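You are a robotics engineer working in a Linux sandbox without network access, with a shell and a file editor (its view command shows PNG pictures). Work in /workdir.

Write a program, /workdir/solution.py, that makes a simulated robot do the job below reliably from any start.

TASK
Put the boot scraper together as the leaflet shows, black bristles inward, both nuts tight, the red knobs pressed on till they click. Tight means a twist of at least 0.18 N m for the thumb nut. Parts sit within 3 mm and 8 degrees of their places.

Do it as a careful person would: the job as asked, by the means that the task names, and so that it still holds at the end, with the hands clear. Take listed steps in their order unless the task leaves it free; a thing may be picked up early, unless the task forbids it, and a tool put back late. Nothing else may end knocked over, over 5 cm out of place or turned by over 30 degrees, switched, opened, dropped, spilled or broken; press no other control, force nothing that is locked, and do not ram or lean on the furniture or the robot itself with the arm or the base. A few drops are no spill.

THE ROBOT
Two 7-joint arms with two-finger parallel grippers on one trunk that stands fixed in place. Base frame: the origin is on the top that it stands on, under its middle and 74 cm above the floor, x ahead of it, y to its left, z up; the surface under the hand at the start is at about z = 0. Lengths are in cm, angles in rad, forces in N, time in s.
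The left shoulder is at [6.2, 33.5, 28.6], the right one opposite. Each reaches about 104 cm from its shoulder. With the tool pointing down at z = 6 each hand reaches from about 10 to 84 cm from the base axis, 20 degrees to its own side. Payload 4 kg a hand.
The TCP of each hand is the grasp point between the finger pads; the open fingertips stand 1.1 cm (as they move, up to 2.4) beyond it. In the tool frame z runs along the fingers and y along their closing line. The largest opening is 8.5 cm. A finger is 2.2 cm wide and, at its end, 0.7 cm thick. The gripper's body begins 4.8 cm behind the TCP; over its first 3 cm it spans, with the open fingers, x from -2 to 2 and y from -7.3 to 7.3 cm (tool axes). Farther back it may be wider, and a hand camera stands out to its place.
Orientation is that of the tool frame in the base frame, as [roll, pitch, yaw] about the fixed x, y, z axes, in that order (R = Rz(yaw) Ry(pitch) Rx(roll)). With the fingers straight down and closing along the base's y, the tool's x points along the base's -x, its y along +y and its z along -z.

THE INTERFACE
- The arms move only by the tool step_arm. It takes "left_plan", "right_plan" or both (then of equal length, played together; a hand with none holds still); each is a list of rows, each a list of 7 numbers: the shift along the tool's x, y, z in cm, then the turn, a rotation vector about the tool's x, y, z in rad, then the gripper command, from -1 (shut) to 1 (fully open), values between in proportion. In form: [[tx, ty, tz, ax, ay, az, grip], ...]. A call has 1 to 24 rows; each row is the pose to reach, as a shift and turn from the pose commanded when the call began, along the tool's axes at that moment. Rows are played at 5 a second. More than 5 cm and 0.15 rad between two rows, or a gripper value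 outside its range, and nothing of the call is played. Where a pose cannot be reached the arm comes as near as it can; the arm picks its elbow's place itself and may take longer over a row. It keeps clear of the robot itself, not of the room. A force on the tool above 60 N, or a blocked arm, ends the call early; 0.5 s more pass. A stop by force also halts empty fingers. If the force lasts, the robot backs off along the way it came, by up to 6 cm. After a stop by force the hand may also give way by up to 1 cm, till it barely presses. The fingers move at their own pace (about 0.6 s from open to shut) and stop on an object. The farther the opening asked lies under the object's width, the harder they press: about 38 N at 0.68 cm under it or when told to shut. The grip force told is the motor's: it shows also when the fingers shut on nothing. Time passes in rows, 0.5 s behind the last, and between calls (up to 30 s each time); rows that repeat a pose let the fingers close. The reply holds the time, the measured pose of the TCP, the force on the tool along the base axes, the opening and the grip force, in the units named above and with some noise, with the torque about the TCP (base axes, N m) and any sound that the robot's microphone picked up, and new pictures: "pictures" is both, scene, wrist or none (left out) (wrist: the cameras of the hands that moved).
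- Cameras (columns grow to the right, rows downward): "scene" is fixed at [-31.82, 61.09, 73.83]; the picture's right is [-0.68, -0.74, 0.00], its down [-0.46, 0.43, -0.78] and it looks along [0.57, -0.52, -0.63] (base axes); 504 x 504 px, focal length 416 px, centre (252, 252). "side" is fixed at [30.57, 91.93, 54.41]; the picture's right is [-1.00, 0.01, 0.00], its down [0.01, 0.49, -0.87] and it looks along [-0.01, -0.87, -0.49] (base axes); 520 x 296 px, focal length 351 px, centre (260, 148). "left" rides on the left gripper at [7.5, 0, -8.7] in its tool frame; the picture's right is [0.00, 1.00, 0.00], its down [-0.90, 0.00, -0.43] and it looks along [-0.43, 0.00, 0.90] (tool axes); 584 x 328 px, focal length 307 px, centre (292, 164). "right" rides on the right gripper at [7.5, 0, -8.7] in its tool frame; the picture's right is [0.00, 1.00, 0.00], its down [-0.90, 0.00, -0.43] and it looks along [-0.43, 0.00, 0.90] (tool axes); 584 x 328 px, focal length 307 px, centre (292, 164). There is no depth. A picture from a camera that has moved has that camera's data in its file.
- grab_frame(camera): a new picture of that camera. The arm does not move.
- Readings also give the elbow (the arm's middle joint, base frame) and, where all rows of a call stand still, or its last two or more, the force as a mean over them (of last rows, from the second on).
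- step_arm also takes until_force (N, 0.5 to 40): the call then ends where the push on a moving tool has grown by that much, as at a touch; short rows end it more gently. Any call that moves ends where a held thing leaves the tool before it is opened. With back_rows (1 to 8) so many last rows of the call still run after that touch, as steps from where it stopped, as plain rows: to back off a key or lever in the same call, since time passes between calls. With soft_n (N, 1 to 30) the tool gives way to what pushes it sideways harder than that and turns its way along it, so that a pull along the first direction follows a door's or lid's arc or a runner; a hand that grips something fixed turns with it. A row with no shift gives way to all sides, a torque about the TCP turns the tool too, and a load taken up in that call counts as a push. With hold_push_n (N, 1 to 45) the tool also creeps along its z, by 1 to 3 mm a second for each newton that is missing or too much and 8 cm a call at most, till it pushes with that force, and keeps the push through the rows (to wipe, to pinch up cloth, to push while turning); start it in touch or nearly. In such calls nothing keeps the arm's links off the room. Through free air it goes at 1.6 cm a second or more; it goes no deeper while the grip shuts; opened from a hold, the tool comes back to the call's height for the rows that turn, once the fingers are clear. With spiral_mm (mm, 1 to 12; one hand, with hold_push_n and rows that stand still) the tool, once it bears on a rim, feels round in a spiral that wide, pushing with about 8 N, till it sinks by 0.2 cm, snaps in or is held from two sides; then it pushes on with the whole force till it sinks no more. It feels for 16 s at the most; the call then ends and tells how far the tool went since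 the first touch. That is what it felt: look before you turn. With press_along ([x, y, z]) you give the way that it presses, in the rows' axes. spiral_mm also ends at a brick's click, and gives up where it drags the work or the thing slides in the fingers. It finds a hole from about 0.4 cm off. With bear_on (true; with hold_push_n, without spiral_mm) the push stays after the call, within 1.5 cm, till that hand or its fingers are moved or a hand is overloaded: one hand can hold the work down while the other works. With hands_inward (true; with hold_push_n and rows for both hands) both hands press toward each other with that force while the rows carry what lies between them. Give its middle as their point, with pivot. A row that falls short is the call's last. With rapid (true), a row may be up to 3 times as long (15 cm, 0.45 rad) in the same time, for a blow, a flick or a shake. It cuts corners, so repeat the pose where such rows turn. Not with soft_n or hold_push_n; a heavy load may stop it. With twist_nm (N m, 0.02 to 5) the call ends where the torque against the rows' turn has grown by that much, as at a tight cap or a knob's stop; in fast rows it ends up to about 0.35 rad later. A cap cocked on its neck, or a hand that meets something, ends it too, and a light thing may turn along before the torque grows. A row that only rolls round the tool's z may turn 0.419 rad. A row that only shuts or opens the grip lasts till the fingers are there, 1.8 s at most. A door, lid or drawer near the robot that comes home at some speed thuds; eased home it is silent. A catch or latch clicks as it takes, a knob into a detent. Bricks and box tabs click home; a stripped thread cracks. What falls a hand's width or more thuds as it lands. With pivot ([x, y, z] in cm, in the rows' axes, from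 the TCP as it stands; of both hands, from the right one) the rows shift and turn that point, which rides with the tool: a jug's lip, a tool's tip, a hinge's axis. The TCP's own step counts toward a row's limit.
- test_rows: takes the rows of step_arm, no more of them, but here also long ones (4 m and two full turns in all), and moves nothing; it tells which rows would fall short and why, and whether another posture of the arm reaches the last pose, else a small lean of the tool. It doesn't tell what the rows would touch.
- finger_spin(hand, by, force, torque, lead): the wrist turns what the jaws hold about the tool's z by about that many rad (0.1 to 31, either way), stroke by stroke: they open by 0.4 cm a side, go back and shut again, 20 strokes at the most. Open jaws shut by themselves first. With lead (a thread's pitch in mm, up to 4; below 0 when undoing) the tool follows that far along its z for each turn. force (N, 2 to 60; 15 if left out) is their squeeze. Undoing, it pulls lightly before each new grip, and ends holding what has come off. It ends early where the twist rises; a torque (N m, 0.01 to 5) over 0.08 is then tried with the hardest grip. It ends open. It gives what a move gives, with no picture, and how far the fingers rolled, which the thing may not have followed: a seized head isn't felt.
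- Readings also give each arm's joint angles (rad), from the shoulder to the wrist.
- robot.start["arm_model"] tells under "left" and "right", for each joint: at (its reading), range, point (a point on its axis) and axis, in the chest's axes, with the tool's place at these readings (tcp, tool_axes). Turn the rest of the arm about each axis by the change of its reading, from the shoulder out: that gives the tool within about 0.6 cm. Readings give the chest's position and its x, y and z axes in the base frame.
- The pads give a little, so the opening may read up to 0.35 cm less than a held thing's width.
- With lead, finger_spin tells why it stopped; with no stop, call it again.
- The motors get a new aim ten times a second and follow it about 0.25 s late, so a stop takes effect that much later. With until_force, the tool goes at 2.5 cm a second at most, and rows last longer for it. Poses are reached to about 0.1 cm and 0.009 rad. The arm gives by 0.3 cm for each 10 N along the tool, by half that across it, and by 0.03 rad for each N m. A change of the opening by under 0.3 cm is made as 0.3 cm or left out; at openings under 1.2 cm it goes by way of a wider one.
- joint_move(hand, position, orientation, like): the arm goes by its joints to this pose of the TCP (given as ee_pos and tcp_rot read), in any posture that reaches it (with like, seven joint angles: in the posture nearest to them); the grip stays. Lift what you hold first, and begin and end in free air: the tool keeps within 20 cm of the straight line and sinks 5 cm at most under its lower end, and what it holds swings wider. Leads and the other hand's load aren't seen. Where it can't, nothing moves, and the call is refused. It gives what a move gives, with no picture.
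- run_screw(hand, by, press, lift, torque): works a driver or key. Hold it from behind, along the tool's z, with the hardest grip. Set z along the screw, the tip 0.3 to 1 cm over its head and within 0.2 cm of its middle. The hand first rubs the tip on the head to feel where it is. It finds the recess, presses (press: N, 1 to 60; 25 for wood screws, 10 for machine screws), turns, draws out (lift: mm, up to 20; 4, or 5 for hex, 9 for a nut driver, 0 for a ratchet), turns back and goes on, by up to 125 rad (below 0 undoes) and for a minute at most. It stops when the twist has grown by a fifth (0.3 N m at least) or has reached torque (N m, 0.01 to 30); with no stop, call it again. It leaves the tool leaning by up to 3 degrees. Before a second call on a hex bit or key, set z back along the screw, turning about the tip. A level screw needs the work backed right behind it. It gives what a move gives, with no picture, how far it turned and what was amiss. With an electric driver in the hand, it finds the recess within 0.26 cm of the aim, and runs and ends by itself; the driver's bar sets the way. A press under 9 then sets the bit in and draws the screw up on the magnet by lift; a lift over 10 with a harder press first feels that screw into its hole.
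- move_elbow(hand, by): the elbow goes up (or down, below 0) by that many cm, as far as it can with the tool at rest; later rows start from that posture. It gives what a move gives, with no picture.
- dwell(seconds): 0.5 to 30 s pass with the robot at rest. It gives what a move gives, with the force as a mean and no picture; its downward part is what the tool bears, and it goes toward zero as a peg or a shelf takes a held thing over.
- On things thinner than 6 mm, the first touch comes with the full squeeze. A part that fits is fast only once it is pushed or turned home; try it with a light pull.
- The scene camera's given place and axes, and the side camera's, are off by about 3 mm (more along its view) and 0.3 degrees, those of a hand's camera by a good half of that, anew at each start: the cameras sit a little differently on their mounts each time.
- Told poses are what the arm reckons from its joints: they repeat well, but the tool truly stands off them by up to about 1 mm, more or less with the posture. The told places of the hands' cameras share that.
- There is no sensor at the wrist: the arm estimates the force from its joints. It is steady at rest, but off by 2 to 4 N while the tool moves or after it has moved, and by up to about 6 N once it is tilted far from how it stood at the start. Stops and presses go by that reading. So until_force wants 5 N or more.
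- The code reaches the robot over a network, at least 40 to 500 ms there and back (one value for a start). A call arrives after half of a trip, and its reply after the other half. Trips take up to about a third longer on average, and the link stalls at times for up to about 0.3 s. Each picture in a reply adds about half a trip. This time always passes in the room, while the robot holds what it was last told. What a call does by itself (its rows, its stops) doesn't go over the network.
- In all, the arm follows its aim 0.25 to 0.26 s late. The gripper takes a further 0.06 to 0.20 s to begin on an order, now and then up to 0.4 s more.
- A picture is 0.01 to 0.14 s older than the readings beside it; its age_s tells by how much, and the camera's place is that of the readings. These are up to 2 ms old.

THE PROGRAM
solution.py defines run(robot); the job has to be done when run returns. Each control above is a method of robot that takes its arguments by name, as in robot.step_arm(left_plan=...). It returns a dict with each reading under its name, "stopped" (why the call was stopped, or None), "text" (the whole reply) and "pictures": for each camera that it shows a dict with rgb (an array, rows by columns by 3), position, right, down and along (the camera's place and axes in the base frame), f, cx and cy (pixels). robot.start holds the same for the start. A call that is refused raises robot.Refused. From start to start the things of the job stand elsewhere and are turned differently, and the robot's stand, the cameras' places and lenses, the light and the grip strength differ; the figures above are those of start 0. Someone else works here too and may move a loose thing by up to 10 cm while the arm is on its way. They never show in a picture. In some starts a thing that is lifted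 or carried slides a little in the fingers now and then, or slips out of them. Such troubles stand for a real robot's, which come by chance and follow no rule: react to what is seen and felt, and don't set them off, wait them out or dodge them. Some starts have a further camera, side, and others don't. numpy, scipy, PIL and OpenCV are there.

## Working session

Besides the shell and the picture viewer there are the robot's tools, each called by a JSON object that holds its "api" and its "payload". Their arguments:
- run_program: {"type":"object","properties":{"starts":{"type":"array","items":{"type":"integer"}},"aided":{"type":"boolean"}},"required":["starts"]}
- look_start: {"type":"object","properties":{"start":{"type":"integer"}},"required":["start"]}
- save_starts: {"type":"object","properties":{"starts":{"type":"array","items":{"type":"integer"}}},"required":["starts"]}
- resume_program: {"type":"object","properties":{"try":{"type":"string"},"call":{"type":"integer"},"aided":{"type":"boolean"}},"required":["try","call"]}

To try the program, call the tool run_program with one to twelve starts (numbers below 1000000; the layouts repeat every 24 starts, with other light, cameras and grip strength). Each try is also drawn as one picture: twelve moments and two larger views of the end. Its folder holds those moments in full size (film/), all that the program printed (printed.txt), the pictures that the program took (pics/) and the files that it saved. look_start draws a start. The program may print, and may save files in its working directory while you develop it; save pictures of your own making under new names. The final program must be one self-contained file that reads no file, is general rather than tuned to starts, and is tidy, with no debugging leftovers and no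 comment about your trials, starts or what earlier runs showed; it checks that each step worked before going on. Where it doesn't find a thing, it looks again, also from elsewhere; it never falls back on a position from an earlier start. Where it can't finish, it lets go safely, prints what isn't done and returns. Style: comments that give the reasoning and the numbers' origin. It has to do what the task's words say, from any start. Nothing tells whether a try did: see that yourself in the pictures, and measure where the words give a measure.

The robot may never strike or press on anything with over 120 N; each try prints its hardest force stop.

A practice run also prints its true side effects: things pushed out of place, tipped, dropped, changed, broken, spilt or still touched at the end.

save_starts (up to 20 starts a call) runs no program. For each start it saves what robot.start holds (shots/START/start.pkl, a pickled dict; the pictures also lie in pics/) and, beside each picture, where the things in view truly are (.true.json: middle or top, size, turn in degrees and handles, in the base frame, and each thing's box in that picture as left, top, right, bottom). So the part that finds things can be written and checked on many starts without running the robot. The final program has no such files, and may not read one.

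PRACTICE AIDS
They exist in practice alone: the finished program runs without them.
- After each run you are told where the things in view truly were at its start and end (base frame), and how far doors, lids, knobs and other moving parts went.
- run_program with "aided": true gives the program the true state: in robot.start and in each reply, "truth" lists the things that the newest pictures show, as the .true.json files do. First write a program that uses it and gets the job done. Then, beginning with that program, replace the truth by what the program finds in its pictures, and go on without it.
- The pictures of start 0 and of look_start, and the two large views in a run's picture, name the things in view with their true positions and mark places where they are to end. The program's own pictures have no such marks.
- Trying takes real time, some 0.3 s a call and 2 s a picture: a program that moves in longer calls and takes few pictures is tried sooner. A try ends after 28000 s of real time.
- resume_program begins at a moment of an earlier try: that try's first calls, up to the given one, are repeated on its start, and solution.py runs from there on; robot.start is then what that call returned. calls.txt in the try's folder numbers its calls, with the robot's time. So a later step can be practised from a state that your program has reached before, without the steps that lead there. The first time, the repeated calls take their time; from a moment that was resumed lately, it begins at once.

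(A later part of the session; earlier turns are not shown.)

{"api": "run_program", "payload": {"starts": [0,23,22,14,2,18,7,8,9,10,11,1], "aided": true}}

```text
start 0: the program ran to its end; ended at 1597 s after 854 calls; force stops 0; side effects: none; picture: runs/019_start0/film.png
truly, at the start (base frame, cm): sole brush middle [29.5, 38.4, 3.4], turned 104.0 degrees; sole brush middle [13.7, 33.9, 1.6], turned -174.0 degrees; sole brush middle [27.0, 46.0, 3.4], turned -90.0 degrees; clamp bar middle [40.0, 38.0, 3.5], turned -90.0 degrees; clamp bar middle [45.5, 38.0, 3.5], turned 90.0 degrees; side brush middle [31.1, -15.2, 2.9], turned -39.0 degrees; side brush middle [32.0, -31.8, 2.9], turned 157.0 degrees; side brush middle [41.7, -12.5, 2.9], turned 180.0 degrees; side brush middle [44.4, -25.9, 2.9], turned -142.0 degrees; thumb nut middle [12.5, -7.6, 0.8], turned 113.0 degrees; red knob middle [15.6, -21.9, 1.1], turned -69.0 degrees; thumb nut middle [12.2, -26.9, 0.8], turned -121.0 degrees; red knob middle [13.9, -12.6, 1.1], turned 131.0 degrees; boot scraper leaflet middle [61.3, 11.0, 13.3], turned -90.0 degrees; blue football shirt middle [31.6, 65.0, 4.2], its own corners (two of the hem, then the upper outer ends) [[25.2, 65.7, 0.6], [33.1, 67.4, 0.5], [34.4, 57.6, 3.0], [26.1, 70.1, 0.5]], the middle of its top edge [40.9, 59.0, 0.6], 15% lying open; small laundry basket middle [31.5, 64.5, 4.3], turned -90.0 degrees
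truly, at the end (base frame, cm): sole brush middle [34.2, 11.0, 4.6], turned 90.0 degrees; sole brush middle [34.1, 15.9, 4.6], turned -90.0 degrees; sole brush middle [34.0, 5.9, 4.6], turned 90.0 degrees; clamp bar middle [26.2, 11.0, 4.9], turned -90.0 degrees; clamp bar middle [42.0, 10.9, 4.9], turned 90.0 degrees; side brush middle [34.1, 21.8, 9.1], turned -90.0 degrees; side brush middle [34.1, 0.1, 9.1], turned 90.0 degrees; side brush middle [34.1, 21.8, 12.5], turned -90.0 degrees; side brush middle [34.0, 0.1, 12.5], turned 90.0 degrees; thumb nut middle [42.5, 10.9, 4.5], turned 125.0 degrees; red knob middle [34.0, -1.3, 15.4], turned -76.0 degrees; thumb nut middle [25.7, 10.9, 4.5], turned 150.0 degrees; red knob middle [34.1, 23.1, 15.4], turned 48.0 degrees; blue football shirt middle [31.6, 65.0, 4.2], its own corners (two of the hem, then the upper outer ends) [[25.2, 65.7, 0.6], [33.1, 67.4, 0.5], [34.4, 57.6, 3.0], [26.1, 70.1, 0.5]], the middle of its top edge [40.9, 59.0, 0.6], 15% lying open; small laundry basket middle [31.5, 64.5, 4.3], turned -90.0 degrees
Setback: a nut doesn't get tight.
Setback: a side brush slipped from the fingers.
The boot scraper is put together.
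sim 1597 real 2129

start 23: the program ran to its end; ended at 1868 s after 911 calls; force stops 0; side effects: none; picture: runs/019_start23/film.png
truly, at the start (base frame, cm): sole brush middle [29.4, 35.6, 3.4], turned 103.0 degrees; sole brush middle [13.5, 34.5, 1.6], turned 8.0 degrees; sole brush middle [27.0, 46.0, 3.4], turned -90.0 degrees; clamp bar middle [40.0, 38.0, 3.5], turned -90.0 degrees; clamp bar middle [45.5, 38.0, 3.5], turned 90.0 degrees; side brush middle [30.4, -11.2, 2.9], turned -38.0 degrees; side brush middle [31.4, -26.7, 2.9], turned 45.0 degrees; side brush middle [49.2, -15.6, 2.9], turned 91.0 degrees; side brush middle [43.9, -32.2, 2.9], turned 38.0 degrees; thumb nut middle [21.5, -10.0, 2.3], turned -90.0 degrees; red knob middle [15.6, -29.5, 1.6], turned -132.0 degrees; thumb nut middle [17.4, -14.2, 2.0], turned 169.0 degrees; red knob middle [13.4, -20.4, 1.1], turned -168.0 degrees; boot scraper leaflet middle [61.3, 11.0, 13.3], turned -90.0 degrees; boot scraper base middle [34.0, 11.0, 8.3], turned -90.0 degrees; boot scraper board middle [34.0, 11.0, 1.0], turned -90.0 degrees
truly, at the end (base frame, cm): sole brush middle [34.1, 11.1, 4.6], turned 90.0 degrees; sole brush middle [34.1, 16.1, 4.6], turned -90.0 degrees; sole brush middle [33.9, 6.0, 4.6], turned 90.0 degrees; clamp bar middle [41.9, 11.1, 4.9], turned 90.0 degrees; clamp bar middle [26.1, 11.0, 4.9], turned -90.0 degrees; side brush middle [34.0, 0.1, 9.1], turned 90.0 degrees; side brush middle [34.0, 21.9, 12.5], turned -90.0 degrees; side brush middle [34.0, 22.0, 9.1], turned -90.0 degrees; side brush middle [34.0, 0.2, 12.5], turned 90.0 degrees; thumb nut middle [25.6, 11.0, 4.5], turned -87.0 degrees; red knob middle [34.0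, -1.2, 15.4], turned 175.0 degrees; thumb nut middle [42.4, 11.0, 4.5], turned 159.0 degrees; red knob middle [34.0, 23.2, 15.4], turned -153.0 degrees; blue football shirt middle [31.6, 65.0, 4.2], its own corners (two of the hem, then the upper outer ends) [[25.2, 65.7, 0.6], [33.1, 67.4, 0.5], [34.4, 57.6, 3.0], [26.1, 70.1, 0.5]], the middle of its top edge [40.9, 59.0, 0.6], 15% lying open; small laundry basket middle [31.5, 64.5, 4.3], turned -90.0 degrees
Setback: the fingers didn't shut on the sole brush.
Setback: a sole brush is caught.
Setback: a sole brush has slid in the fingers.
Setback: a nut doesn't get tight.
The boot scraper is put together.
sim 1868 real 2485

start 22: the program ran to its end; ended at 1598 s after 873 calls; force stops 0; side effects: none; picture: runs/019_start22/film.png
truly, at the start (base frame, cm): sole brush middle [13.6, 6.3, 3.0], turned 111.0 degrees; sole brush middle [18.7, 23.0, 3.4], turned 102.0 degrees; sole brush middle [23.4, 35.2, 3.4], turned 5.0 degrees; clamp bar middle [40.0, 28.0, 3.5], turned -90.0 degrees; clamp bar middle [45.5, 28.0, 3.5], turned 90.0 degrees; side brush middle [30.2, -22.5, 2.9], turned -180.0 degrees; side brush middle [30.2, -36.5, 2.9], turned -180.0 degrees; side brush middle [42.8, -32.4, 2.9], turned -74.0 degrees; side brush middle [46.7, -44.5, 2.6], turned -136.0 degrees; thumb nut middle [12.2, -19.9, 0.8], turned 166.0 degrees; red knob middle [21.5, -32.0, 2.3], turned -90.0 degrees; thumb nut middle [15.4, -37.9, 1.3], turned -96.0 degrees; red knob middle [15.4, -29.8, 1.3], turned 91.0 degrees; boot scraper leaflet middle [61.3, 1.0, 13.3], turned -90.0 degrees; boot scraper base middle [34.0, 1.0, 8.3], turned -90.0 degrees; boot scraper board middle [34.0, 1.0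, 1.0], turned -90.0 degrees
truly, at the end (base frame, cm): sole brush middle [34.1, 1.0, 4.6], turned 90.0 degrees; sole brush middle [34.1, 6.0, 4.6], turned 90.0 degrees; sole brush middle [34.1, -4.0, 4.6], turned 90.0 degrees; clamp bar middle [26.1, 1.1, 4.9], turned -90.0 degrees; clamp bar middle [42.0, 1.0, 4.9], turned 90.0 degrees; side brush middle [34.1, 11.9, 12.5], turned -90.0 degrees; side brush middle [34.1, -9.9, 9.1], turned 90.0 degrees; side brush middle [34.1, 11.9, 9.1], turned -90.0 degrees; side brush middle [34.1, -9.8, 12.5], turned 90.0 degrees; thumb nut middle [42.4, 1.0, 4.5], turned 174.0 degrees; red knob middle [34.0, 13.2, 15.4], turned -81.0 degrees; thumb nut middle [25.6, 1.0, 4.5], turned 162.0 degrees; red knob middle [34.0, -11.2, 15.4], turned 45.0 degrees; blue football shirt middle [31.6, 55.0, 4.2], its own corners (two of the hem, then the upper outer ends) [[25.2, 55.7, 0.6], [33.1, 57.4, 0.5], [34.4, 47.6, 3.0], [26.1, 60.1, 0.5]], the middle of its top edge [40.9, 49.0, 0.6], 15% lying open; small laundry basket middle [31.5, 54.5, 4.3], turned -90.0 degrees
Setback: something has been moved.
Setback: a thumb nut slipped from the fingers.
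The boot scraper is put together.
sim 1598 real 2263

start 14: the program ran to its end; ended at 1639 s after 835 calls; force stops 0; side effects: none; picture: runs/019_start14/film.png
truly, at the start (base frame, cm): sole brush middle [13.7, 13.0, 2.9], turned 33.0 degrees; sole brush middle [26.5, 30.9, 3.4], turned 88.0 degrees; sole brush middle [27.0, 36.0, 3.4], turned -90.0 degrees; clamp bar middle [39.9, 28.0, 3.5], turned -90.0 degrees; clamp bar middle [45.5, 28.0, 3.5], turned 90.0 degrees; side brush middle [31.5, -25.7, 2.9], turned -104.0 degrees; side brush middle [33.5, -39.5, 2.9], turned -99.0 degrees; side brush middle [51.5, -30.1, 2.8], turned -86.0 degrees; side brush middle [46.4, -44.2, 2.7], turned -38.0 degrees; thumb nut middle [30.0, -17.8, 2.0], turned -176.0 degrees; red knob middle [17.9, -39.5, 2.3], turned -34.0 degrees; thumb nut middle [14.9, -34.5, 0.8], turned -100.0 degrees; red knob middle [12.1, -22.4, 1.1], turned -150.0 degrees; boot scraper leaflet middle [61.3, 1.0, 13.3], turned -90.0 degrees; boot scraper base middle [34.0, 1.0, 8.3], turned -90.0 degrees; boot scraper board middle [34.0, 1.0, 1.0], turned -90.0 degrees
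truly, at the end (base frame, cm): sole brush middle [34.1, 6.1, 4.6], turned 90.0 degrees; sole brush middle [34.0, -3.9, 4.6], turned 90.0 degrees; sole brush middle [34.1, 1.0, 4.6], turned -90.0 degrees; clamp bar middle [26.1, 1.1, 4.9], turned -90.0 degrees; clamp bar middle [41.9, 1.0, 4.9], turned 90.0 degrees; side brush middle [34.0, 12.0, 9.1], turned -90.0 degrees; side brush middle [34.0, -9.8, 9.1], turned 90.0 degrees; side brush middle [33.9, 11.9, 12.5], turned -90.0 degrees; side brush middle [33.9, -9.8, 12.5], turned 90.0 degrees; thumb nut middle [42.4, 1.1, 4.5], turned -149.0 degrees; red knob middle [34.0, 13.2, 15.4], turned -36.0 degrees; thumb nut middle [25.6, 1.0, 4.5], turned -110.0 degrees; red knob middle [34.0, -11.2, 15.4], turned -104.0 degrees; blue football shirt middle [31.6, 55.0, 4.2], its own corners (two of the hem, then the upper outer ends) [[25.2, 55.7, 0.6], [33.1, 57.4, 0.5], [34.4, 47.6, 3.0], [26.0, 60.1, 0.5]], the middle of its top edge [40.8, 49.0, 0.6], 15% lying open; small laundry basket middle [31.5, 54.5, 4.3], turned -90.0 degrees
Setback: something has been moved.
The boot scraper is put together.
sim 1639 real 2393

start 2: the program ran to its end; ended at 1295 s after 753 calls; force stops 0; side effects: none; picture: runs/019_start2/film.png
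truly, at the start (base frame, cm): sole brush middle [23.1, 31.6, 3.4], turned -113.0 degrees; sole brush middle [27.0, 39.0, 3.4], turned -90.0 degrees; sole brush middle [27.0, 46.0, 3.4], turned -90.0 degrees; clamp bar middle [39.9, 38.0, 3.5], turned -90.0 degrees; clamp bar middle [45.5, 38.0, 3.5], turned 90.0 degrees; side brush middle [30.2, -12.5, 2.9], turned -180.0 degrees; side brush middle [38.2, -26.0, 2.9], turned -53.0 degrees; side brush middle [41.7, -12.5, 2.9], turned -180.0 degrees; side brush middle [48.6, -17.4, 2.9], turned 4.0 degrees; thumb nut middle [19.3, -34.0, 1.1], turned 137.0 degrees; red knob middle [12.3, -18.5, 1.1], turned -154.0 degrees; thumb nut middle [16.1, -12.8, 1.3], turned -35.0 degrees; red knob middle [23.8, -15.0, 2.3], turned -170.0 degrees; boot scraper leaflet middle [61.3, 11.0, 13.3], turned -90.0 degrees; boot scraper base middle [34.0, 11.0, 8.3], turned -90.0 degrees; boot scraper board middle [34.0, 11.0, 1.0], turned -90.0 degrees
truly, at the end (base frame, cm): sole brush middle [34.1, 11.0, 4.6], turned -90.0 degrees; sole brush middle [34.1, 6.0, 4.6], turned -90.0 degrees; sole brush middle [34.1, 16.0, 4.6], turned -90.0 degrees; clamp bar middle [26.2, 11.0, 4.9], turned -90.0 degrees; clamp bar middle [42.0, 11.0, 4.9], turned 90.0 degrees; side brush middle [34.1, 0.1, 9.1], turned 90.0 degrees; side brush middle [34.0, 0.2, 12.5], turned 90.0 degrees; side brush middle [34.1, 21.9, 9.1], turned -90.0 degrees; side brush middle [34.1, 21.9, 12.5], turned -90.0 degrees; thumb nut middle [42.4, 11.0, 4.5], turned -163.0 degrees; red knob middle [34.0, 23.2, 15.4], turned -141.0 degrees; thumb nut middle [25.6, 11.0, 4.5], turned -170.0 degrees; red knob middle [34.1, -1.2, 15.4], turned -163.0 degrees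; blue football shirt middle [31.6, 65.0, 4.2], its own corners (two of the hem, then the upper outer ends) [[25.2, 65.7, 0.6], [33.1, 67.4, 0.5], [34.4, 57.6, 3.0], [26.0, 70.1, 0.5]], the middle of its top edge [40.8, 59.0, 0.6], 15% lying open; small laundry basket middle [31.5, 64.5, 4.3], turned -90.0 degrees
The boot scraper is put together.
sim 1295 real 1927

start 18: the program ran to its end; ended at 1456 s after 842 calls; force stops 0; side effects: none; picture: runs/019_start18/film.png
truly, at the start (base frame, cm): sole brush middle [22.0, 37.0, 3.4], turned -90.0 degrees; sole brush middle [15.4, 43.2, 3.4], turned 81.0 degrees; sole brush middle [17.0, 51.6, 3.4], turned -108.0 degrees; clamp bar middle [35.0, 43.0, 3.5], turned -90.0 degrees; clamp bar middle [40.5, 43.0, 3.5], turned 90.0 degrees; side brush middle [28.2, -15.2, 2.9], turned -18.0 degrees; side brush middle [26.5, -29.4, 2.6], turned -122.0 degrees; side brush middle [36.7, -7.5, 2.9], turned -180.0 degrees; side brush middle [45.5, -22.4, 2.9], turned -152.0 degrees; thumb nut middle [20.8, -14.7, 2.0], turned 74.0 degrees; red knob middle [12.7, -18.0, 2.3], turned -150.0 degrees; thumb nut middle [11.0, -6.6, 1.2], turned 90.0 degrees; red knob middle [14.4, -11.8, 2.3], turned -112.0 degrees; boot scraper leaflet middle [56.3, 16.0, 13.3], turned -90.0 degrees; boot scraper base middle [29.0, 16.0, 8.3], turned -90.0 degrees; boot scraper board middle [29.0, 16.0, 1.0], turned -90.0 degrees
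truly, at the end (base frame, cm): sole brush middle [29.1, 20.9, 4.6], turned -90.0 degrees; sole brush middle [29.0, 11.0, 4.6], turned 90.0 degrees; sole brush middle [29.1, 16.0, 4.6], turned -90.0 degrees; clamp bar middle [21.1, 16.0, 4.9], turned -90.0 degrees; clamp bar middle [36.9, 15.9, 4.9], turned 90.0 degrees; side brush middle [29.0, 26.9, 12.5], turned -91.0 degrees; side brush middle [29.0, 5.1, 12.5], turned 90.0 degrees; side brush middle [29.0, 5.1, 9.1], turned 90.0 degrees; side brush middle [29.0, 26.9, 9.1], turned -90.0 degrees; thumb nut middle [37.4, 16.0, 4.5], turned 124.0 degrees; red knob middle [29.0, 3.8, 15.4], turned -116.0 degrees; thumb nut middle [20.6, 16.0, 4.5], turned 34.0 degrees; red knob middle [29.0, 28.2, 15.4], turned 87.0 degrees; blue football shirt middle [26.6, 70.0, 4.2], its own corners (two of the hem, then the upper outer ends) [[20.2, 70.7, 0.6], [28.1, 72.4, 0.5], [29.4, 62.6, 3.0], [21.1, 75.1, 0.5]], the middle of its top edge [35.9, 64.0, 0.6], 15% lying open; small laundry basket middle [26.5, 69.5, 4.3], turned -90.0 degrees
Setback: a side brush has slid in the fingers.
Setback: something has been moved.
The boot scraper is put together.
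sim 1456 real 2192

start 7: the program ran to its end; ended at 1544 s after 805 calls; force stops 0; side effects: none; picture: runs/019_start7/film.png
truly, at the start (base frame, cm): sole brush middle [15.6, -19.6, 3.1], turned 167.0 degrees; sole brush middle [29.4, 6.1, 3.4], turned 88.0 degrees; sole brush middle [27.4, 0.2, 3.4], turned 86.0 degrees; clamp bar middle [40.0, 8.0, 3.5], turned -90.0 degrees; clamp bar middle [45.5, 8.0, 3.5], turned 90.0 degrees; side brush middle [39.1, -41.3, 2.9], turned 72.0 degrees; side brush middle [33.9, -58.0, 2.9], turned -13.0 degrees; side brush middle [48.4, -52.3, 2.9], turned -177.0 degrees; side brush middle [41.7, -56.5, 2.9], turned 180.0 degrees; thumb nut middle [14.8, -35.7, 0.8], turned -124.0 degrees; red knob middle [23.6, -58.3, 2.3], turned 159.0 degrees; thumb nut middle [18.1, -61.7, 2.0], turned -141.0 degrees; red knob middle [13.0, -60.4, 1.1], turned 130.0 degrees; boot scraper leaflet middle [61.3, -19.0, 13.3], turned -90.0 degrees; boot scraper base middle [34.0, -19.0, 8.3], turned -90.0 degrees; boot scraper board middle [34.0, -19.0, 1.0], turned -90.0 degrees
truly, at the end (base frame, cm): sole brush middle [34.2, -14.1, 4.6], turned 90.0 degrees; sole brush middle [34.2, -19.0, 4.6], turned -90.0 degrees; sole brush middle [34.2, -24.0, 4.6], turned 90.0 degrees; clamp bar middle [42.0, -19.1, 4.9], turned 90.0 degrees; clamp bar middle [26.2, -19.0, 4.9], turned -90.0 degrees; side brush middle [34.0, -8.2, 12.5], turned -90.0 degrees; side brush middle [34.0, -8.1, 9.1], turned -90.0 degrees; side brush middle [34.1, -30.0, 12.5], turned 90.0 degrees; side brush middle [34.2, -29.9, 9.1], turned 90.0 degrees; thumb nut middle [42.5, -19.1, 4.5], turned -173.0 degrees; red knob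 middle [34.1, -6.9, 15.4], turned -58.0 degrees; thumb nut middle [25.7, -19.1, 4.5], turned -17.0 degrees; red knob middle [34.1, -31.3, 15.4], turned 179.0 degrees
Setback: something has been moved.
Setback: something has been moved.
The boot scraper is put together.
sim 1544 real 2293

start 8: the program ran to its end; ended at 1445 s after 766 calls; force stops 0; side effects: none; picture: runs/019_start8/film.png
truly, at the start (base frame, cm): sole brush middle [22.0, 37.0, 3.4], turned -90.0 degrees; sole brush middle [22.0, 44.0, 3.4], turned -90.0 degrees; sole brush middle [22.1, 49.8, 3.4], turned -90.0 degrees; clamp bar middle [35.0, 43.0, 3.5], turned -90.0 degrees; clamp bar middle [40.5, 43.0, 3.5], turned 90.0 degrees; side brush middle [25.2, -7.5, 2.9], turned 180.0 degrees; side brush middle [25.2, -21.5, 2.9], turned 180.0 degrees; side brush middle [46.4, -9.4, 2.8], turned 93.0 degrees; side brush middle [33.3, -19.4, 2.9], turned 20.0 degrees; thumb nut middle [12.2, -1.5, 2.0], turned -72.0 degrees; red knob middle [13.8, -25.6, 2.3], turned 141.0 degrees; thumb nut middle [15.6, -6.3, 2.0], turned -113.0 degrees; red knob middle [7.7, -21.8, 1.1], turned -102.0 degrees; boot scraper leaflet middle [56.3, 16.0, 13.3], turned -90.0 degrees; boot scraper base middle [29.0, 16.0, 8.3], turned -90.0 degrees; blue football shirt middle [26.6, 70.0, 4.2], its own corners (two of the hem, then the upper outer ends) [[20.2, 70.7, 0.6], [28.1, 72.4, 0.5], [29.4, 62.6, 3.0], [21.1, 75.1, 0.5]], the middle of its top edge [35.9, 64.0, 0.6], 15% lying open
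truly, at the end (base frame, cm): sole brush middle [29.0, 16.1, 4.6], turned -90.0 degrees; sole brush middle [29.1, 21.0, 4.6], turned -90.0 degrees; sole brush middle [29.1, 11.1, 4.6], turned -90.0 degrees; clamp bar middle [21.1, 16.2, 4.9], turned -90.0 degrees; clamp bar middle [36.9, 16.1, 4.9], turned 90.0 degrees; side brush middle [29.0, 26.9, 12.5], turned -90.0 degrees; side brush middle [29.0, 5.2, 9.1], turned 90.0 degrees; side brush middle [29.0, 5.2, 12.5], turned 90.0 degrees; side brush middle [29.0, 27.0, 9.1], turned -90.0 degrees; thumb nut middle [37.4, 16.1, 4.5], turned -137.0 degrees; red knob middle [29.0, 3.9, 15.4], turned 137.0 degrees; thumb nut middle [20.6, 16.1, 4.5], turned -132.0 degrees; red knob middle [29.0, 28.3, 15.4], turned 77.0 degrees; blue football shirt middle [26.6, 70.0, 4.2], its own corners (two of the hem, then the upper outer ends) [[20.2, 70.7, 0.6], [28.1, 72.4, 0.5], [29.4, 62.6, 3.0], [21.1, 75.1, 0.5]], the middle of its top edge [35.9, 64.0, 0.6], 15% lying open; small laundry basket middle [26.5, 69.5, 4.3], turned -90.0 degrees
Setback: the fingers didn't shut on the thumb nut.
The boot scraper is put together.
sim 1444 real 2085

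start 9: the program ran to its end; ended at 1506 s after 799 calls; force stops 0; side effects: none; picture: runs/019_start9/film.png
truly, at the start (base frame, cm): sole brush middle [27.0, 32.0, 3.4], turned -90.0 degrees; sole brush middle [27.0, 39.0, 3.4], turned -90.0 degrees; sole brush middle [21.6, 44.6, 3.4], turned -94.0 degrees; clamp bar middle [40.0, 38.0, 3.5], turned -90.0 degrees; clamp bar middle [45.5, 38.0, 3.5], turned 90.0 degrees; side brush middle [30.2, -12.5, 2.9], turned 180.0 degrees; side brush middle [30.2, -26.5, 2.9], turned 180.0 degrees; side brush middle [40.6, -14.7, 2.9], turned -170.0 degrees; side brush middle [39.7, -28.3, 2.9], turned 36.0 degrees; thumb nut middle [18.4, -7.3, 2.0], turned 30.0 degrees; red knob middle [23.6, -15.0, 2.3], turned 145.0 degrees; thumb nut middle [12.9, -26.0, 0.8], turned 27.0 degrees; red knob middle [13.6, -11.6, 1.1], turned 173.0 degrees; boot scraper leaflet middle [61.3, 11.0, 13.3], turned -90.0 degrees; boot scraper base middle [34.0, 11.0, 8.3], turned -90.0 degrees; boot scraper board middle [34.0, 11.0, 1.0], turned -90.0 degrees
truly, at the end (base frame, cm): sole brush middle [34.1, 16.0, 4.6], turned -90.0 degrees; sole brush middle [34.1, 11.0, 4.6], turned -90.0 degrees; sole brush middle [34.1, 6.0, 4.6], turned -90.0 degrees; clamp bar middle [26.1, 11.0, 4.9], turned -90.0 degrees; clamp bar middle [42.0, 11.0, 4.9], turned 90.0 degrees; side brush middle [34.1, 0.1, 9.1], turned 90.0 degrees; side brush middle [34.1, 21.9, 12.5], turned -90.0 degrees; side brush middle [34.0, 0.1, 12.5], turned 90.0 degrees; side brush middle [34.1, 21.9, 9.1], turned -90.0 degrees; thumb nut middle [42.4, 11.0, 4.5], turned 23.0 degrees; red knob middle [34.0, -1.2, 15.4], turned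 166.0 degrees; thumb nut middle [25.6, 11.0, 4.5], turned -76.0 degrees; red knob middle [34.0, 23.2, 15.4], turned 89.0 degrees; blue football shirt middle [31.6, 65.0, 4.2], its own corners (two of the hem, then the upper outer ends) [[25.2, 65.7, 0.6], [33.1, 67.4, 0.5], [34.4, 57.6, 3.0], [26.1, 70.1, 0.5]], the middle of its top edge [40.9, 59.0, 0.6], 15% lying open; small laundry basket middle [31.5, 64.5, 4.3], turned -90.0 degrees
Setback: a nut doesn't get tight.
The boot scraper is put together.
sim 1506 real 2112

start 10: the program ran to its end; ended at 1740 s after 872 calls; force stops 0; side effects: none; picture: runs/019_start10/film.png
truly, at the start (base frame, cm): sole brush middle [28.6, 25.2, 3.4], turned 93.0 degrees; sole brush middle [12.9, 14.9, 2.2], turned -167.0 degrees; sole brush middle [19.8, 35.9, 3.4], turned -113.0 degrees; clamp bar middle [39.9, 28.0, 3.5], turned -90.0 degrees; clamp bar middle [45.5, 28.0, 3.5], turned 90.0 degrees; side brush middle [49.9, -28.7, 2.9], turned -20.0 degrees; side brush middle [34.3, -32.1, 2.9], turned 29.0 degrees; side brush middle [32.4, -21.0, 2.9], turned -88.0 degrees; side brush middle [46.3, -40.1, 2.9], turned -82.0 degrees; thumb nut middle [12.4, -17.3, 0.8], turned 159.0 degrees; red knob middle [24.5, -29.6, 2.3], turned 50.0 degrees; thumb nut middle [22.2, -37.6, 2.0], turned -121.0 degrees; red knob middle [14.9, -25.2, 1.1], turned 42.0 degrees; boot scraper base middle [34.0, 1.0, 8.3], turned -90.0 degrees; boot scraper leaflet middle [61.3, 1.0, 13.3], turned -90.0 degrees; boot scraper board middle [34.0, 1.0, 1.0], turned -90.0 degrees
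truly, at the end (base frame, cm): sole brush middle [34.1, -4.0, 4.6], turned 90.0 degrees; sole brush middle [34.1, 1.0, 4.6], turned 90.0 degrees; sole brush middle [34.1, 6.0, 4.6], turned -90.0 degrees; clamp bar middle [26.1, 1.0, 4.9], turned -90.0 degrees; clamp bar middle [41.9, 1.0, 4.9], turned 90.0 degrees; side brush middle [34.1, 11.9, 9.1], turned -90.0 degrees; side brush middle [34.0, -9.9, 9.1], turned 89.0 degrees; side brush middle [34.0, 11.9, 12.5], turned -90.0 degrees; side brush middle [34.1, -9.9, 12.5], turned 90.0 degrees; thumb nut middle [25.6, 1.0, 4.5], turned 128.0 degrees; red knob middle [34.1, -11.2, 15.4], turned 30.0 degrees; thumb nut middle [42.4, 1.0, 4.5], turned -151.0 degrees; red knob middle [34.0, 13.2, 15.4], turned 46.0 degrees; blue football shirt middle [31.6, 55.0, 4.2], its own corners (two of the hem, then the upper outer ends) [[25.2, 55.7, 0.6], [33.1, 57.4, 0.5], [34.4, 47.6, 3.0], [26.0, 60.1, 0.5]], the middle of its top edge [40.8, 49.0, 0.6], 15% lying open; small laundry basket middle [31.5, 54.5, 4.3], turned -90.0 degrees
Setback: the fingers didn't shut on the thumb nut.
Setback: a side brush slipped from the fingers.
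Setback: a side brush has slid in the fingers.
The boot scraper is put together.
sim 1740 real 2327

start 11: the program ran to its end; ended at 1570 s after 797 calls; force stops 0; side effects: none; picture: runs/019_start11/film.png
truly, at the start (base frame, cm): sole brush middle [12.4, 0.2, 3.4], turned -178.0 degrees; sole brush middle [18.6, 20.7, 3.4], turned 102.0 degrees; sole brush middle [22.0, 36.0, 3.4], turned -90.0 degrees; clamp bar middle [34.9, 28.0, 3.5], turned -90.0 degrees; clamp bar middle [40.5, 28.0, 3.5], turned 90.0 degrees; side brush middle [25.2, -22.5, 2.9], turned -180.0 degrees; side brush middle [25.2, -36.5, 2.9], turned -180.0 degrees; side brush middle [36.8, -28.9, 2.9], turned -164.0 degrees; side brush middle [36.3, -44.0, 2.7], turned 41.0 degrees; thumb nut middle [7.6, -18.9, 0.8], turned -145.0 degrees; red knob middle [12.7, -40.5, 2.3], turned -122.0 degrees; thumb nut middle [9.7, -24.6, 0.8], turned -160.0 degrees; red knob middle [20.0, -39.4, 2.3], turned -177.0 degrees; boot scraper leaflet middle [56.3, 1.0, 13.3], turned -90.0 degrees; boot scraper base middle [29.0, 1.0, 8.3], turned -90.0 degrees; boot scraper board middle [29.0, 1.0, 1.0], turned -90.0 degrees
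truly, at the end (base frame, cm): sole brush middle [29.1, -4.0, 4.6], turned -90.0 degrees; sole brush middle [29.1, 1.0, 4.6], turned 90.0 degrees; sole brush middle [29.1, 6.0, 4.6], turned -90.0 degrees; clamp bar middle [21.1, 1.0, 4.9], turned -90.0 degrees; clamp bar middle [37.0, 1.0, 4.9], turned 90.0 degrees; side brush middle [29.0, -9.9, 9.1], turned 90.0 degrees; side brush middle [29.0, 11.8, 12.5], turned -90.0 degrees; side brush middle [29.0, 11.9, 9.1], turned -90.0 degrees; side brush middle [29.0, -9.9, 12.5], turned 90.0 degrees; thumb nut middle [37.4, 1.0, 4.5], turned -148.0 degrees; red knob middle [29.0, -11.2, 15.4], turned -76.0 degrees; thumb nut middle [20.6, 1.0, 4.5], turned 132.0 degrees; red knob middle [29.0, 13.2, 15.4], turned 148.0 degrees; blue football shirt middle [26.6, 55.0, 4.2], its own corners (two of the hem, then the upper outer ends) [[20.2, 55.7, 0.6], [28.1, 57.4, 0.5], [29.4, 47.6, 3.0], [21.0, 60.1, 0.5]], the middle of its top edge [35.8, 49.0, 0.6], 15% lying open; small laundry basket middle [26.5, 54.5, 4.3], turned -90.0 degrees
Setback: a thumb nut slipped from the fingers.
The boot scraper is put together.
sim 1570 real 2249

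start 1: the program ran to its end; ended at 2141 s after 1017 calls; force stops 0; side effects: none; picture: runs/019_start1/film.png
truly, at the start (base frame, cm): sole brush middle [56.7, 12.8, 3.4], turned -108.0 degrees; sole brush middle [81.5, 12.3, 3.4], turned 51.0 degrees; sole brush middle [70.7, 4.3, 3.4], turned 3.0 degrees; clamp bar middle [78.0, -10.0, 3.5], turned 180.0 degrees; clamp bar middle [78.0, -15.5, 3.5], turned 0.0 degrees; side brush middle [23.0, -0.9, 2.9], turned -178.0 degrees; side brush middle [13.5, -0.2, 2.9], turned 90.0 degrees; side brush middle [13.1, -22.3, 2.4], turned 88.0 degrees; side brush middle [11.3, -11.1, 2.9], turned -79.0 degrees; thumb nut middle [31.2, 7.8, 2.1], turned 166.0 degrees; red knob middle [19.9, 9.2, 2.3], turned -7.0 degrees; thumb nut middle [12.9, 12.1, 2.0], turned -171.0 degrees; red knob middle [9.4, 16.7, 1.1], turned -131.0 degrees; boot scraper base middle [51.0, -4.0, 8.3], turned 180.0 degrees; boot scraper board middle [51.0, -4.0, 1.0], turned 180.0 degrees; boot scraper leaflet middle [51.0, -31.3, 13.3], turned 180.0 degrees
truly, at the end (base frame, cm): sole brush middle [51.0, -4.1, 4.6], turned -180.0 degrees; sole brush middle [56.0, -4.0, 4.6], turned 0.0 degrees; sole brush middle [46.0, -3.9, 4.6], turned 180.0 degrees; clamp bar middle [51.1, 3.9, 4.9], turned -180.0 degrees; clamp bar middle [51.0, -11.9, 4.9], turned 0.0 degrees; side brush middle [61.9, -4.0, 12.5], turned 180.0 degrees; side brush middle [40.1, -4.0, 9.1], turned 0.0 degrees; side brush middle [40.1, -4.0, 12.5], turned 0.0 degrees; side brush middle [61.9, -4.0, 9.1], turned -180.0 degrees; thumb nut middle [51.0, 4.4, 4.5], turned 112.0 degrees; red knob middle [63.2, -4.0, 15.4], turned 109.0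 degrees; thumb nut middle [51.0, -12.4, 4.5], turned 111.0 degrees; red knob middle [9.4, 16.7, 1.1], turned -131.0 degrees; boot scraper leaflet middle [51.0, -31.3, 13.3], turned 180.0 degrees
lid in the fingers.
Setback: no clear way for the left arm.
Setback: no clear way for the left arm.
Setback: no clear way for the left arm.
Setback: no clear way for the left arm.
Setback: no clear way for the left arm.
Setback: no clear way for the left arm.
Setback: no clear way for the left arm.
Setback: no clear way for the left arm.
Setback: no clear way for the left arm.
Setback: no clear way for the left arm.
Setback: no clear way for the left arm.
Setback: no clear way for the left arm.
Setback: no clear way for the left arm.
Setback: no clear way for the left arm.
Setback: no clear way for the left arm.
Setback: no clear way for the left arm.
Setback: no clear way for the left arm.
Setback: no clear way for the left arm.
Setback: no clear way for the left arm.
Setback: no clear way for the left arm.
Setback: no clear way for the left arm.
Setback: no clear way for the left arm.
Setback: no clear way for the left arm.
Setback: no clear way for the left arm.
    with self.following(way) as arm:
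         ~~~~~~~~~~~~~~^^^^^
    return next(self.gen)
  File "solution.py", line 1906, in following
    self.scene.go(way.arm, way.posture)
    ~~~~~~~~~~~~~^^^^^^^^^^^^^^^^^^^^^^
  File "solution.py", line 1398, in go
    self.park(arm.other)
    ~~~~~~~~~^^^^^^^^^^^
  File "solution.py", line 1395, in park
    arm.travel(arm.rest, self.fixtures() + self.things() + arm.other.shape())
    ~~~~~~~~~~^^^^^^^^^^^^^^^^^^^^^^^^^^^^^^^^^^^^^^^^^^^^^^^^^^^^^^^^^^^^^^^
  File "solution.py", line 688, in travel
    self.swing(entry, obstacles)
    ~~~~~~~~~~^^^^^^^^^^^^^^^^^^
  File "solution.py", line 673, in swing
    raise NoWay('no clear way for the %s arm' % self.side)
<run_path>.NoWay: no clear way for the left arm

During handling of the above exception, another exception occurred:

Traceback (most recent call last):
  File "solution.py", line 2304, in run
    try: _run(robot)
         ~~~~^^^^^^^
  File "solution.py", line 2209, in run
    job.work()
    ~~~~~~~~^^
  File "solution.py", line 2197, in work
    print('Setback: %s.' % setback)
    ~~~~~^^^^^^^^^^^^^^^^^^^^^^^^^^
  File "solution.py", line 2298, in print
    if 'file' not in k and _S['setbacks']==25: raise RuntimeError('too many setbacks')
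                                               ^^^^^^^^^^^^^^^^^^^^^^^^^^^^^^^^^^^^^^^
RuntimeError: too many setbacks

sim 2141 real 2773
```

```bash
cd /workdir; grep -l "leant\|hardest press" runs/019_*/log.txt; n=$(grep -n "no clear way for the left" runs/019_start1/log.txt | head -1 | cut -d: -f1); sed -n "$((n-45)),$((n+6))p" runs/019_start1/log.txt | cut -c1-200; grep PRINT runs/019_start1/log.txt | head -4
```

```text
1054.6     view 092_examine
1058.0       joint r 0 {'dq': 0.07} [  7.79 -18.77  15.64] F [ 0.8 -1.5  0.8] Mz 0.0 gap 6.60 el [  4. -26.  70.] 
1058.0     view 093_examine
1058.0    examine -> side brush at [ 18.6 -37.8   2.3] tilt 14 err [ 0.01 -0.04 -0.03] tilt 14/15 cpu 2.0
1058.0 shove side brush at [ 18.6 -37.8   2.3] tilt 14
1062.8       step_ l 2 {} [22.02 60.68 39.98] F [ 0.3 -1.2  1.6] Mz 0.13 gap 0.00 el [ 6. 33. 71.] 
1069.4       joint r 0 {'dq': 0.32} [ 37.54 -27.44  40.01] F [-0.2  0.2  0.1] Mz -0.11 gap 6.60 el [  6. -33.  71.] 
1074.3       joint l 0 {'dq': 0.02} [51.37 26.54 33.12] F [-0.7  1.5 -0.3] Mz 0.11 gap 0.00 el [20. 30. 68.] 
1079.1       joint l 0 {'dq': 0.01} [ 20.54 -22.7   21.84] F [-1.2 -0.8  0.4] Mz 0.08 gap 0.00 el [ 9.  6. 61.] 
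1080.7       joint l 0 {'dq': 0.01} [ 20.52 -22.63   9.79] F [-0.2 -0.1  1.9] Mz 0.19 gap 0.00 el [10.  2. 57.] 
1080.7     view 094_shove
1084.3       step_ l 9 {'until_force': 12} [ 20.51 -22.7    2.96] F [ 1.5 -1.   0.8] Mz 0.32 gap 0.00 el [10. -0. 54.] 
1087.3       step_ l 12 {'until_force': 12} [ 14.73 -22.67   2.92] F [ 1.4 -0.3  1.8] Mz 0.12 gap 0.00 el [ 6. -0. 55.] 
1090.3       step_ l 7 {'until_force': 15} [ 15.29 -22.68   8.94] F [-1.3  0.4  0.4] Mz 0.0 gap 0.00 el [ 6.  2. 57.] 
1090.3    shove -> True cpu 0.4
1090.3 examine side brush at [ 18.6 -42.8   2.3] tilt 14
1091.9       joint l 0 {'dq': 0.01} [ 11.72 -20.19  16.55] F [ 0.4 -1.7 -1. ] Mz -0.05 gap 0.00 el [12.  9. 63.] 
1091.9     view 095_examine
1096.7       joint l 0 {'dq': 0.02} [48.96 22.6  29.56] F [ 0.5 -1.7  0.1] Mz 0.09 gap 0.00 el [19. 31. 69.] 
1101.2       joint l 0 {'dq': 0.27} [21.95 60.7  40.05] F [ 1.5 -1.2 -0.1] Mz 0.28 gap 0.00 el [ 6. 33. 71.] 
1107.5       joint r 0 {'dq': 0.09} [  2.8  -19.02  20.73] F [ 0.5 -0.7  0.5] Mz -0.01 gap 6.60 el [  4. -29.  70.] 
1108.9       joint r 0 {'dq': 0.11} [  2.78 -19.01  15.71] F [-0.1 -0.3  0.1] Mz -0.01 gap 6.60 el [  2. -25.  70.] 
1108.9     view 096_examine
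1108.9    examine -> side brush at [ 19.7 -42.8   2.2] tilt 11 err [-0.04 -0.03  0.01] tilt 11/11 cpu 2.3
1108.9 take side brush left slant 23 open +1.4 hold [4.7  1.27 2.  ]
1114.5       step_ l 2 {} [21.99 60.7  40.03] F [ 1.5 -1.2 -0.1] Mz 0.27 gap 6.55 el [ 6. 33. 71.] 
1116.0       joint r 0 {'dq': 0.13} [  2.77 -18.98  20.72] F [-0.1  0.2  0.3] Mz -0.1 gap 6.60 el [  4. -29.  70.] 
1122.3       joint r 0 {'dq': 0.42} [ 37.53 -27.49  40.04] F [0.2 0.3 0.9] Mz -0.15 gap 6.60 el [  6. -33.  71.] 
1125.8       joint l 0 {'dq': 0.42} [37.38 29.59 39.82] F [1.1 0.4 1.6] Mz 0.09 gap 6.55 el [ 6. 33. 71.] 
1130.2       joint l 0 {'dq': 0.36} [15.52  3.06 39.69] F [ 0.7 -0.7  0.2] Mz 0.15 gap 6.55 el [ 6. 33. 71.] 
1133.6       joint l 0 {'dq': 0.02} [ 15.35 -25.43  11.49] F [-0.8 -0.4  0.9] Mz -0.09 gap 6.55 el [17. -2. 49.] 
1134.6       step_ l 1 {'until_force': 15} [ 15.36 -25.38  10.6 ] F [-2.8 -1.   1.9] Mz -0.01 gap 6.55 el [17. -2. 48.] 
1134.6     view 097_take
1137.3       step_ l 2 {'until_force': 12} [ 13.76 -24.65   6.36] F [ 0.  -2.   1.5] Mz 0.06 gap 6.55 el [17. -3. 48.] 
1138.8       step_ l 5 {'until_force': 12} [ 12.86 -24.18   4.13] F [ 1.4 -1.   0.2] Mz 0.23 gap 6.55 el [16. -3. 48.] 
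1140.2       step_ l 2 {} [ 12.91 -24.17   4.1 ] F [ 1.5 -1.4  0.3] Mz 0.24 gap 5.21 el [16. -3. 48.] 
1142.1       step_ l 3 {'until_force': 15} [ 12.88 -24.2    5.9 ] F [-2.4 -0.9 -0.3] Mz -0.02 gap 5.21 el [16. -3. 48.] 
1145.4       step_ l 9 {'until_force': 15} [ 15.28 -25.51  12.43] F [-0.7 -2.1 -0.3] Mz -0.03 gap 5.21 el [17. -2. 49.] 
1145.4     view 098_hand
1145.4    hand: ev 1306/2096 edges 0.33 of 681 key 1.8 shows False slid by [0.57 0.1  1.36] [-0.42  0.67 -1.13]
1145.4    take SETBACK a side brush has slid in the fingers
1145.4    move SETBACK a side brush has slid in the fingers
1145.4 PRINT Setback: a side brush has slid in the fingers.
1145.4 put_down 
1148.3       step_ l 1 {'until_force': 15} [ 16.02 -24.26  15.04] F [-0.3 -2.8 -0.8] Mz -0.15 gap 5.21 el [17. -1. 51.] 
1148.3    put_down SETBACK no clear way for the left arm
1148.3 put_down 
1148.3    put_down SETBACK no clear way for the left arm
1148.3 put_down 
1154.8       joint l 0 {'dq': 0.02} [ 27.01 -11.68  10.43] F [-2.3 -0.4 -0.5] Mz 0.17 gap 5.21 el [18.  3. 56.] 
1156.6       step_ l 4 {'until_force': 8.0} [ 27.04 -11.6    7.34] F [0.6 0.9 2.2] Mz 0.32 gap 5.21 el [18.  2. 54.] 
1158.4       step_ l 6 {'until_force': 5} [ 26.94 -11.66   6.3 ] F [ 0.4 -1.   3.1] Mz 0.42 gap 5.21 el [18.  2. 54.] 
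1145.4 PRINT Setback: a side brush has slid in the fingers.
1331.1 PRINT Setback: no clear way for the left arm.
1366.2 PRINT Setback: no clear way for the left arm.
1401.7 PRINT Setback: no clear way for the left arm.
```

```bash
cd /workdir; for s in 0 23 9; do echo == $s; n=$(grep -n "tighten SETBACK" runs/019_start$s/log.txt | head -1 | cut -d: -f1); m=$(head -$n runs/019_start$s/log.txt | grep -n " tighten $" | tail -1 | cut -d: -f1); echo lines $((n-m)); sed -n "$((n-22)),$((n))p" runs/019_start$s/log.txt | cut -c1-190; done
```

```text
== 0
lines 26
 464.1    base_in -> [-0.08  0.02 -0.12  0.01 -0.03  0.18] cpu 0.0
 466.7       step_ l 7 {'until_force': 12} [42.54 10.93  6.69] F [-1.3 -0.1  1.2] Mz 0.14 gap 4.04 el [27. 21. 63.] 
 468.1       step_ l 2 {} [42.53 10.93  6.71] F [-1.3 -0.1  1.1] Mz 0.14 gap 3.25 el [27. 21. 63.] 
 469.8       step_ l 5 {} [42.57 10.95  6.79] F [-1.5  1.1  1.5] Mz 0.16 gap 3.25 el [25. 19. 63.] 
 471.0       step_ l 2 {} [42.47 11.    6.8 ] F [-1.8  2.9  2.5] Mz 0.15 gap 2.60 el [25. 19. 63.] 
 473.4       step_ l 8 {'hold_push_n': 6} [42.47 10.95  6.78] F [-3.8  3.2  9. ] Mz 0.05 gap 2.60 el [29. 24. 63.] 
 475.1       step_ l 2 {} [42.47 10.95  6.77] F [-0.3  0.2  1.9] Mz 0.01 gap 3.16 el [29. 24. 63.] 
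 476.8       step_ l 5 {} [42.5  10.9   6.42] F [-1.1  1.7  0.6] Mz 0.11 gap 3.20 el [29. 23. 63.] 
 478.5       step_ l 5 {} [42.53 10.93  6.45] F [ 0.1 -1.4  1.8] Mz 0.01 gap 3.16 el [27. 21. 63.] 
 479.9       step_ l 2 {} [42.47 11.02  6.46] F [-1.2  0.8  2.7] Mz 0.02 gap 2.64 el [27. 21. 63.] 
 483.1       step_ l 9 {'twist_nm': 0.3} [42.48 10.97  6.43] F [-2.2  2.9  1.8] Mz 0.09 gap 2.64 el [31. 26. 62.] 
 484.3       step_ l 2 {} [42.54 10.88  6.42] F [-1.   0.1  0.1] Mz 0.18 gap 3.20 el [31. 26. 62.] 
 486.8       step_ l 9 {} [42.53 10.97  6.43] F [-0.6 -0.6  1.1] Mz 0.12 gap 3.20 el [28. 21. 63.] 
 488.0       step_ l 2 {} [42.49 11.02  6.45] F [-2.9  1.   2.3] Mz 0.12 gap 2.64 el [28. 22. 63.] 
 490.2       step_ l 8 {'twist_nm': 0.3} [42.49 10.94  6.43] F [-2.8  2.6  2.6] Mz 0.14 gap 2.64 el [31. 26. 62.] 
 491.5       step_ l 2 {} [42.54 10.9   6.43] F [-1.5  0.4  1.7] Mz 0.11 gap 3.25 el [31. 26. 62.] 
 493.9       step_ l 9 {} [42.59 10.94  6.44] F [ 0.5  2.  -0.2] Mz 0.06 gap 3.25 el [28. 22. 63.] 
 495.1       step_ l 2 {} [42.5  11.02  6.45] F [-1.4  3.2  0.8] Mz 0.12 gap 2.68 el [28. 22. 63.] 
 497.6       step_ l 9 {'twist_nm': 0.3} [42.49 10.95  6.45] F [-0.7  1.5  3.5] Mz 0.08 gap 2.68 el [31. 27. 62.] 
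 498.8       step_ l 2 {} [42.49 10.95  6.45] F [-0.3  1.4  3.4] Mz 0.1 gap 3.25 el [31. 27. 62.] 
 500.6       step_ l 5 {} [42.5  10.94  6.48] F [-1.2  1.2  1.5] Mz 0.12 gap 3.25 el [30. 24. 62.] 
 503.8       step_ l 7 {'until_force': 20} [42.48 10.91 12.71] F [-1.1 -0.2  0.2] Mz 0.05 gap 3.25 el [26. 26. 65.] 
 503.8    tighten SETBACK a nut doesn't get tight
== 23
lines 22
 759.8 tighten 
 761.9       step_ l 2 {} [47.19 12.1  16.07] F [-0.3 -0.1  2.2] Mz -0.2 gap 4.03 el [32. 20. 59.] 
 766.6       joint l 0 {'dq': 0.04} [42.33 10.89 10.57] F [ 1.3 -1.2  0.8] Mz -0.19 gap 4.03 el [25. 22. 65.] 
 766.6     view 091_tighten
 766.6    base_in -> [ 0.11  0.12 -0.17  0.08 -0.04 -0.17] cpu 0.0
 769.7       step_ l 7 {'until_force': 12} [42.42 11.03  6.62] F [-0.2  0.1  1.6] Mz -0.08 gap 4.03 el [27. 21. 63.] 
 771.0       step_ l 2 {} [42.42 11.04  6.61] F [-0.4  0.3  1.6] Mz -0.09 gap 3.26 el [27. 21. 63.] 
 772.8       step_ l 5 {} [42.39 11.02  6.6 ] F [ 1.9 -0.6  2. ] Mz -0.04 gap 3.26 el [25. 19. 63.] 
 774.2       step_ l 2 {} [42.37 10.98  6.62] F [ 1.2 -1.2  2.9] Mz 0.02 gap 2.59 el [25. 19. 63.] 
 776.7       step_ l 9 {'hold_push_n': 6} [42.39 11.01  6.6 ] F [-0.9  0.8  4.8] Mz -0.05 gap 2.59 el [29. 24. 63.] 
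 778.0       step_ l 2 {} [42.39 11.03  6.55] F [-0.4  1.6  3.2] Mz -0.08 gap 3.15 el [29. 24. 63.] 
 779.8       step_ l 5 {} [42.41 11.03  6.64] F [ 0.7 -1.9  2.5] Mz -0.07 gap 3.15 el [28. 22. 63.] 
 781.4       step_ l 4 {} [42.42 10.98  6.7 ] F [ 1.3  1.4 -0.1] Mz -0.1 gap 3.15 el [26. 20. 63.] 
 783.0       step_ l 2 {} [42.45 11.02  6.65] F [-0.3  2.2  0.5] Mz -0.09 gap 2.63 el [26. 20. 63.] 
 785.4       step_ l 8 {'twist_nm': 0.3} [42.43 10.98  6.64] F [-1.7 -1.7  2.6] Mz -0.05 gap 2.63 el [31. 26. 62.] 
 786.8       step_ l 2 {} [42.43 10.98  6.64] F [-1.4 -1.7  2.2] Mz -0.05 gap 3.18 el [31. 26. 62.] 
 789.5       step_ l 8 {} [42.34 11.    6.68] F [ 1.2 -1.1  2.8] Mz -0.08 gap 3.18 el [27. 22. 63.] 
 790.9       step_ l 2 {} [42.38 11.    6.68] F [ 0.5 -0.9  2.9] Mz -0.07 gap 2.63 el [27. 22. 63.] 
 793.2       step_ l 8 {'twist_nm': 0.3} [42.39 11.02  6.66] F [-0.4  0.7  2.6] Mz 0.0 gap 2.63 el [31. 27. 62.] 
 794.6       step_ l 2 {} [42.38 11.02  6.66] F [-0.4  0.5  2.5] Mz 0.0 gap 3.18 el [31. 27. 62.] 
 796.1       step_ l 4 {} [42.36 11.    6.61] F [1.2 0.3 0.6] Mz -0.08 gap 3.18 el [29. 24. 63.] 
 799.3       step_ l 7 {'until_force': 20} [42.48 10.99 12.72] F [0.7 0.3 1.6] Mz -0.08 gap 3.18 el [26. 26. 65.] 
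 799.3    tighten SETBACK a nut doesn't get tight
== 9
lines 30
 384.1       step_ l 2 {} [42.45 11.    6.63] F [0.4 1.8 1.5] Mz -0.24 gap 2.69 el [25. 19. 63.] 
 386.6       step_ l 8 {'hold_push_n': 6} [42.45 10.95  6.61] F [-2.1  2.5  6.2] Mz -0.07 gap 2.69 el [29. 24. 63.] 
 388.4       step_ l 2 {} [42.47 10.94  6.62] F [-0.5  0.2  2.1] Mz -0.12 gap 3.24 el [29. 24. 63.] 
 390.1       step_ l 5 {} [42.37 10.97  6.5 ] F [1.2 0.  1.4] Mz -0.01 gap 3.24 el [29. 23. 63.] 
 391.9       step_ l 5 {} [42.41 10.95  6.51] F [1.3 1.  2. ] Mz -0.12 gap 3.24 el [27. 21. 63.] 
 393.4       step_ l 2 {} [42.38 10.94  6.5 ] F [ 1.7 -0.5  0.3] Mz -0.08 gap 2.69 el [27. 21. 63.] 
 395.9       step_ l 9 {'twist_nm': 0.3} [42.39 10.99  6.49] F [-0.1  0.2  2. ] Mz -0.13 gap 2.69 el [31. 26. 62.] 
 397.3       step_ l 2 {} [42.41 10.96  6.55] F [0.1 0.  2.5] Mz -0.19 gap 3.29 el [31. 26. 62.] 
 400.0       step_ l 9 {} [42.45 10.95  6.47] F [-0.4 -0.8  1. ] Mz 0.04 gap 3.24 el [28. 22. 63.] 
 401.3       step_ l 2 {} [42.42 10.96  6.46] F [-0.7 -0.8  1. ] Mz 0.01 gap 2.69 el [28. 22. 63.] 
 403.8       step_ l 9 {'twist_nm': 0.3} [42.42 10.97  6.44] F [0.4 1.3 0.7] Mz -0.13 gap 2.69 el [31. 26. 62.] 
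 405.1       step_ l 2 {} [42.42 10.97  6.43] F [0.5 1.2 0.5] Mz -0.16 gap 3.24 el [31. 26. 62.] 
 407.8       step_ l 9 {} [42.44 10.98  6.44] F [ 0.3 -0.1  0. ] Mz -0.27 gap 3.24 el [28. 22. 63.] 
 409.3       step_ l 2 {} [42.45 10.98  6.46] F [ 0.3 -0.1  0.4] Mz -0.28 gap 2.69 el [28. 22. 63.] 
 411.8       step_ l 8 {'twist_nm': 0.3} [42.46 10.96  6.45] F [0.1 1.  0. ] Mz -0.2 gap 2.69 el [30. 25. 62.] stopped in row 5 (left hand): the torque grew by the amount asked; the commande
 413.1       step_ l 2 {} [42.46 10.96  6.45] F [ 0.2  1.2 -0.2] Mz -0.15 gap 3.24 el [30. 25. 62.] 
 414.8       step_ l 5 {} [42.47 11.    6.44] F [0.4 0.9 1.3] Mz -0.23 gap 3.24 el [28. 22. 63.] 
 416.4       step_ l 2 {} [42.48 11.    6.49] F [-1.   2.7  0.9] Mz -0.2 gap 2.69 el [28. 22. 63.] 
 419.1       step_ l 8 {'twist_nm': 0.3} [42.47 10.93  6.47] F [-1.   0.5  1.6] Mz -0.27 gap 2.69 el [32. 27. 61.] 
 420.5       step_ l 2 {} [42.47 10.93  6.46] F [-0.7  0.5  1.4] Mz -0.24 gap 3.24 el [32. 27. 61.] 
 422.0       step_ l 4 {} [42.44 10.97  6.46] F [0.  0.9 1.3] Mz 0.01 gap 3.24 el [30. 24. 62.] 
 425.3       step_ l 7 {'until_force': 20} [42.41 10.96 12.65] F [0.3 1.4 0.3] Mz -0.26 gap 3.24 el [26. 27. 65.] 
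 425.3    tighten SETBACK a nut doesn't get tight
```

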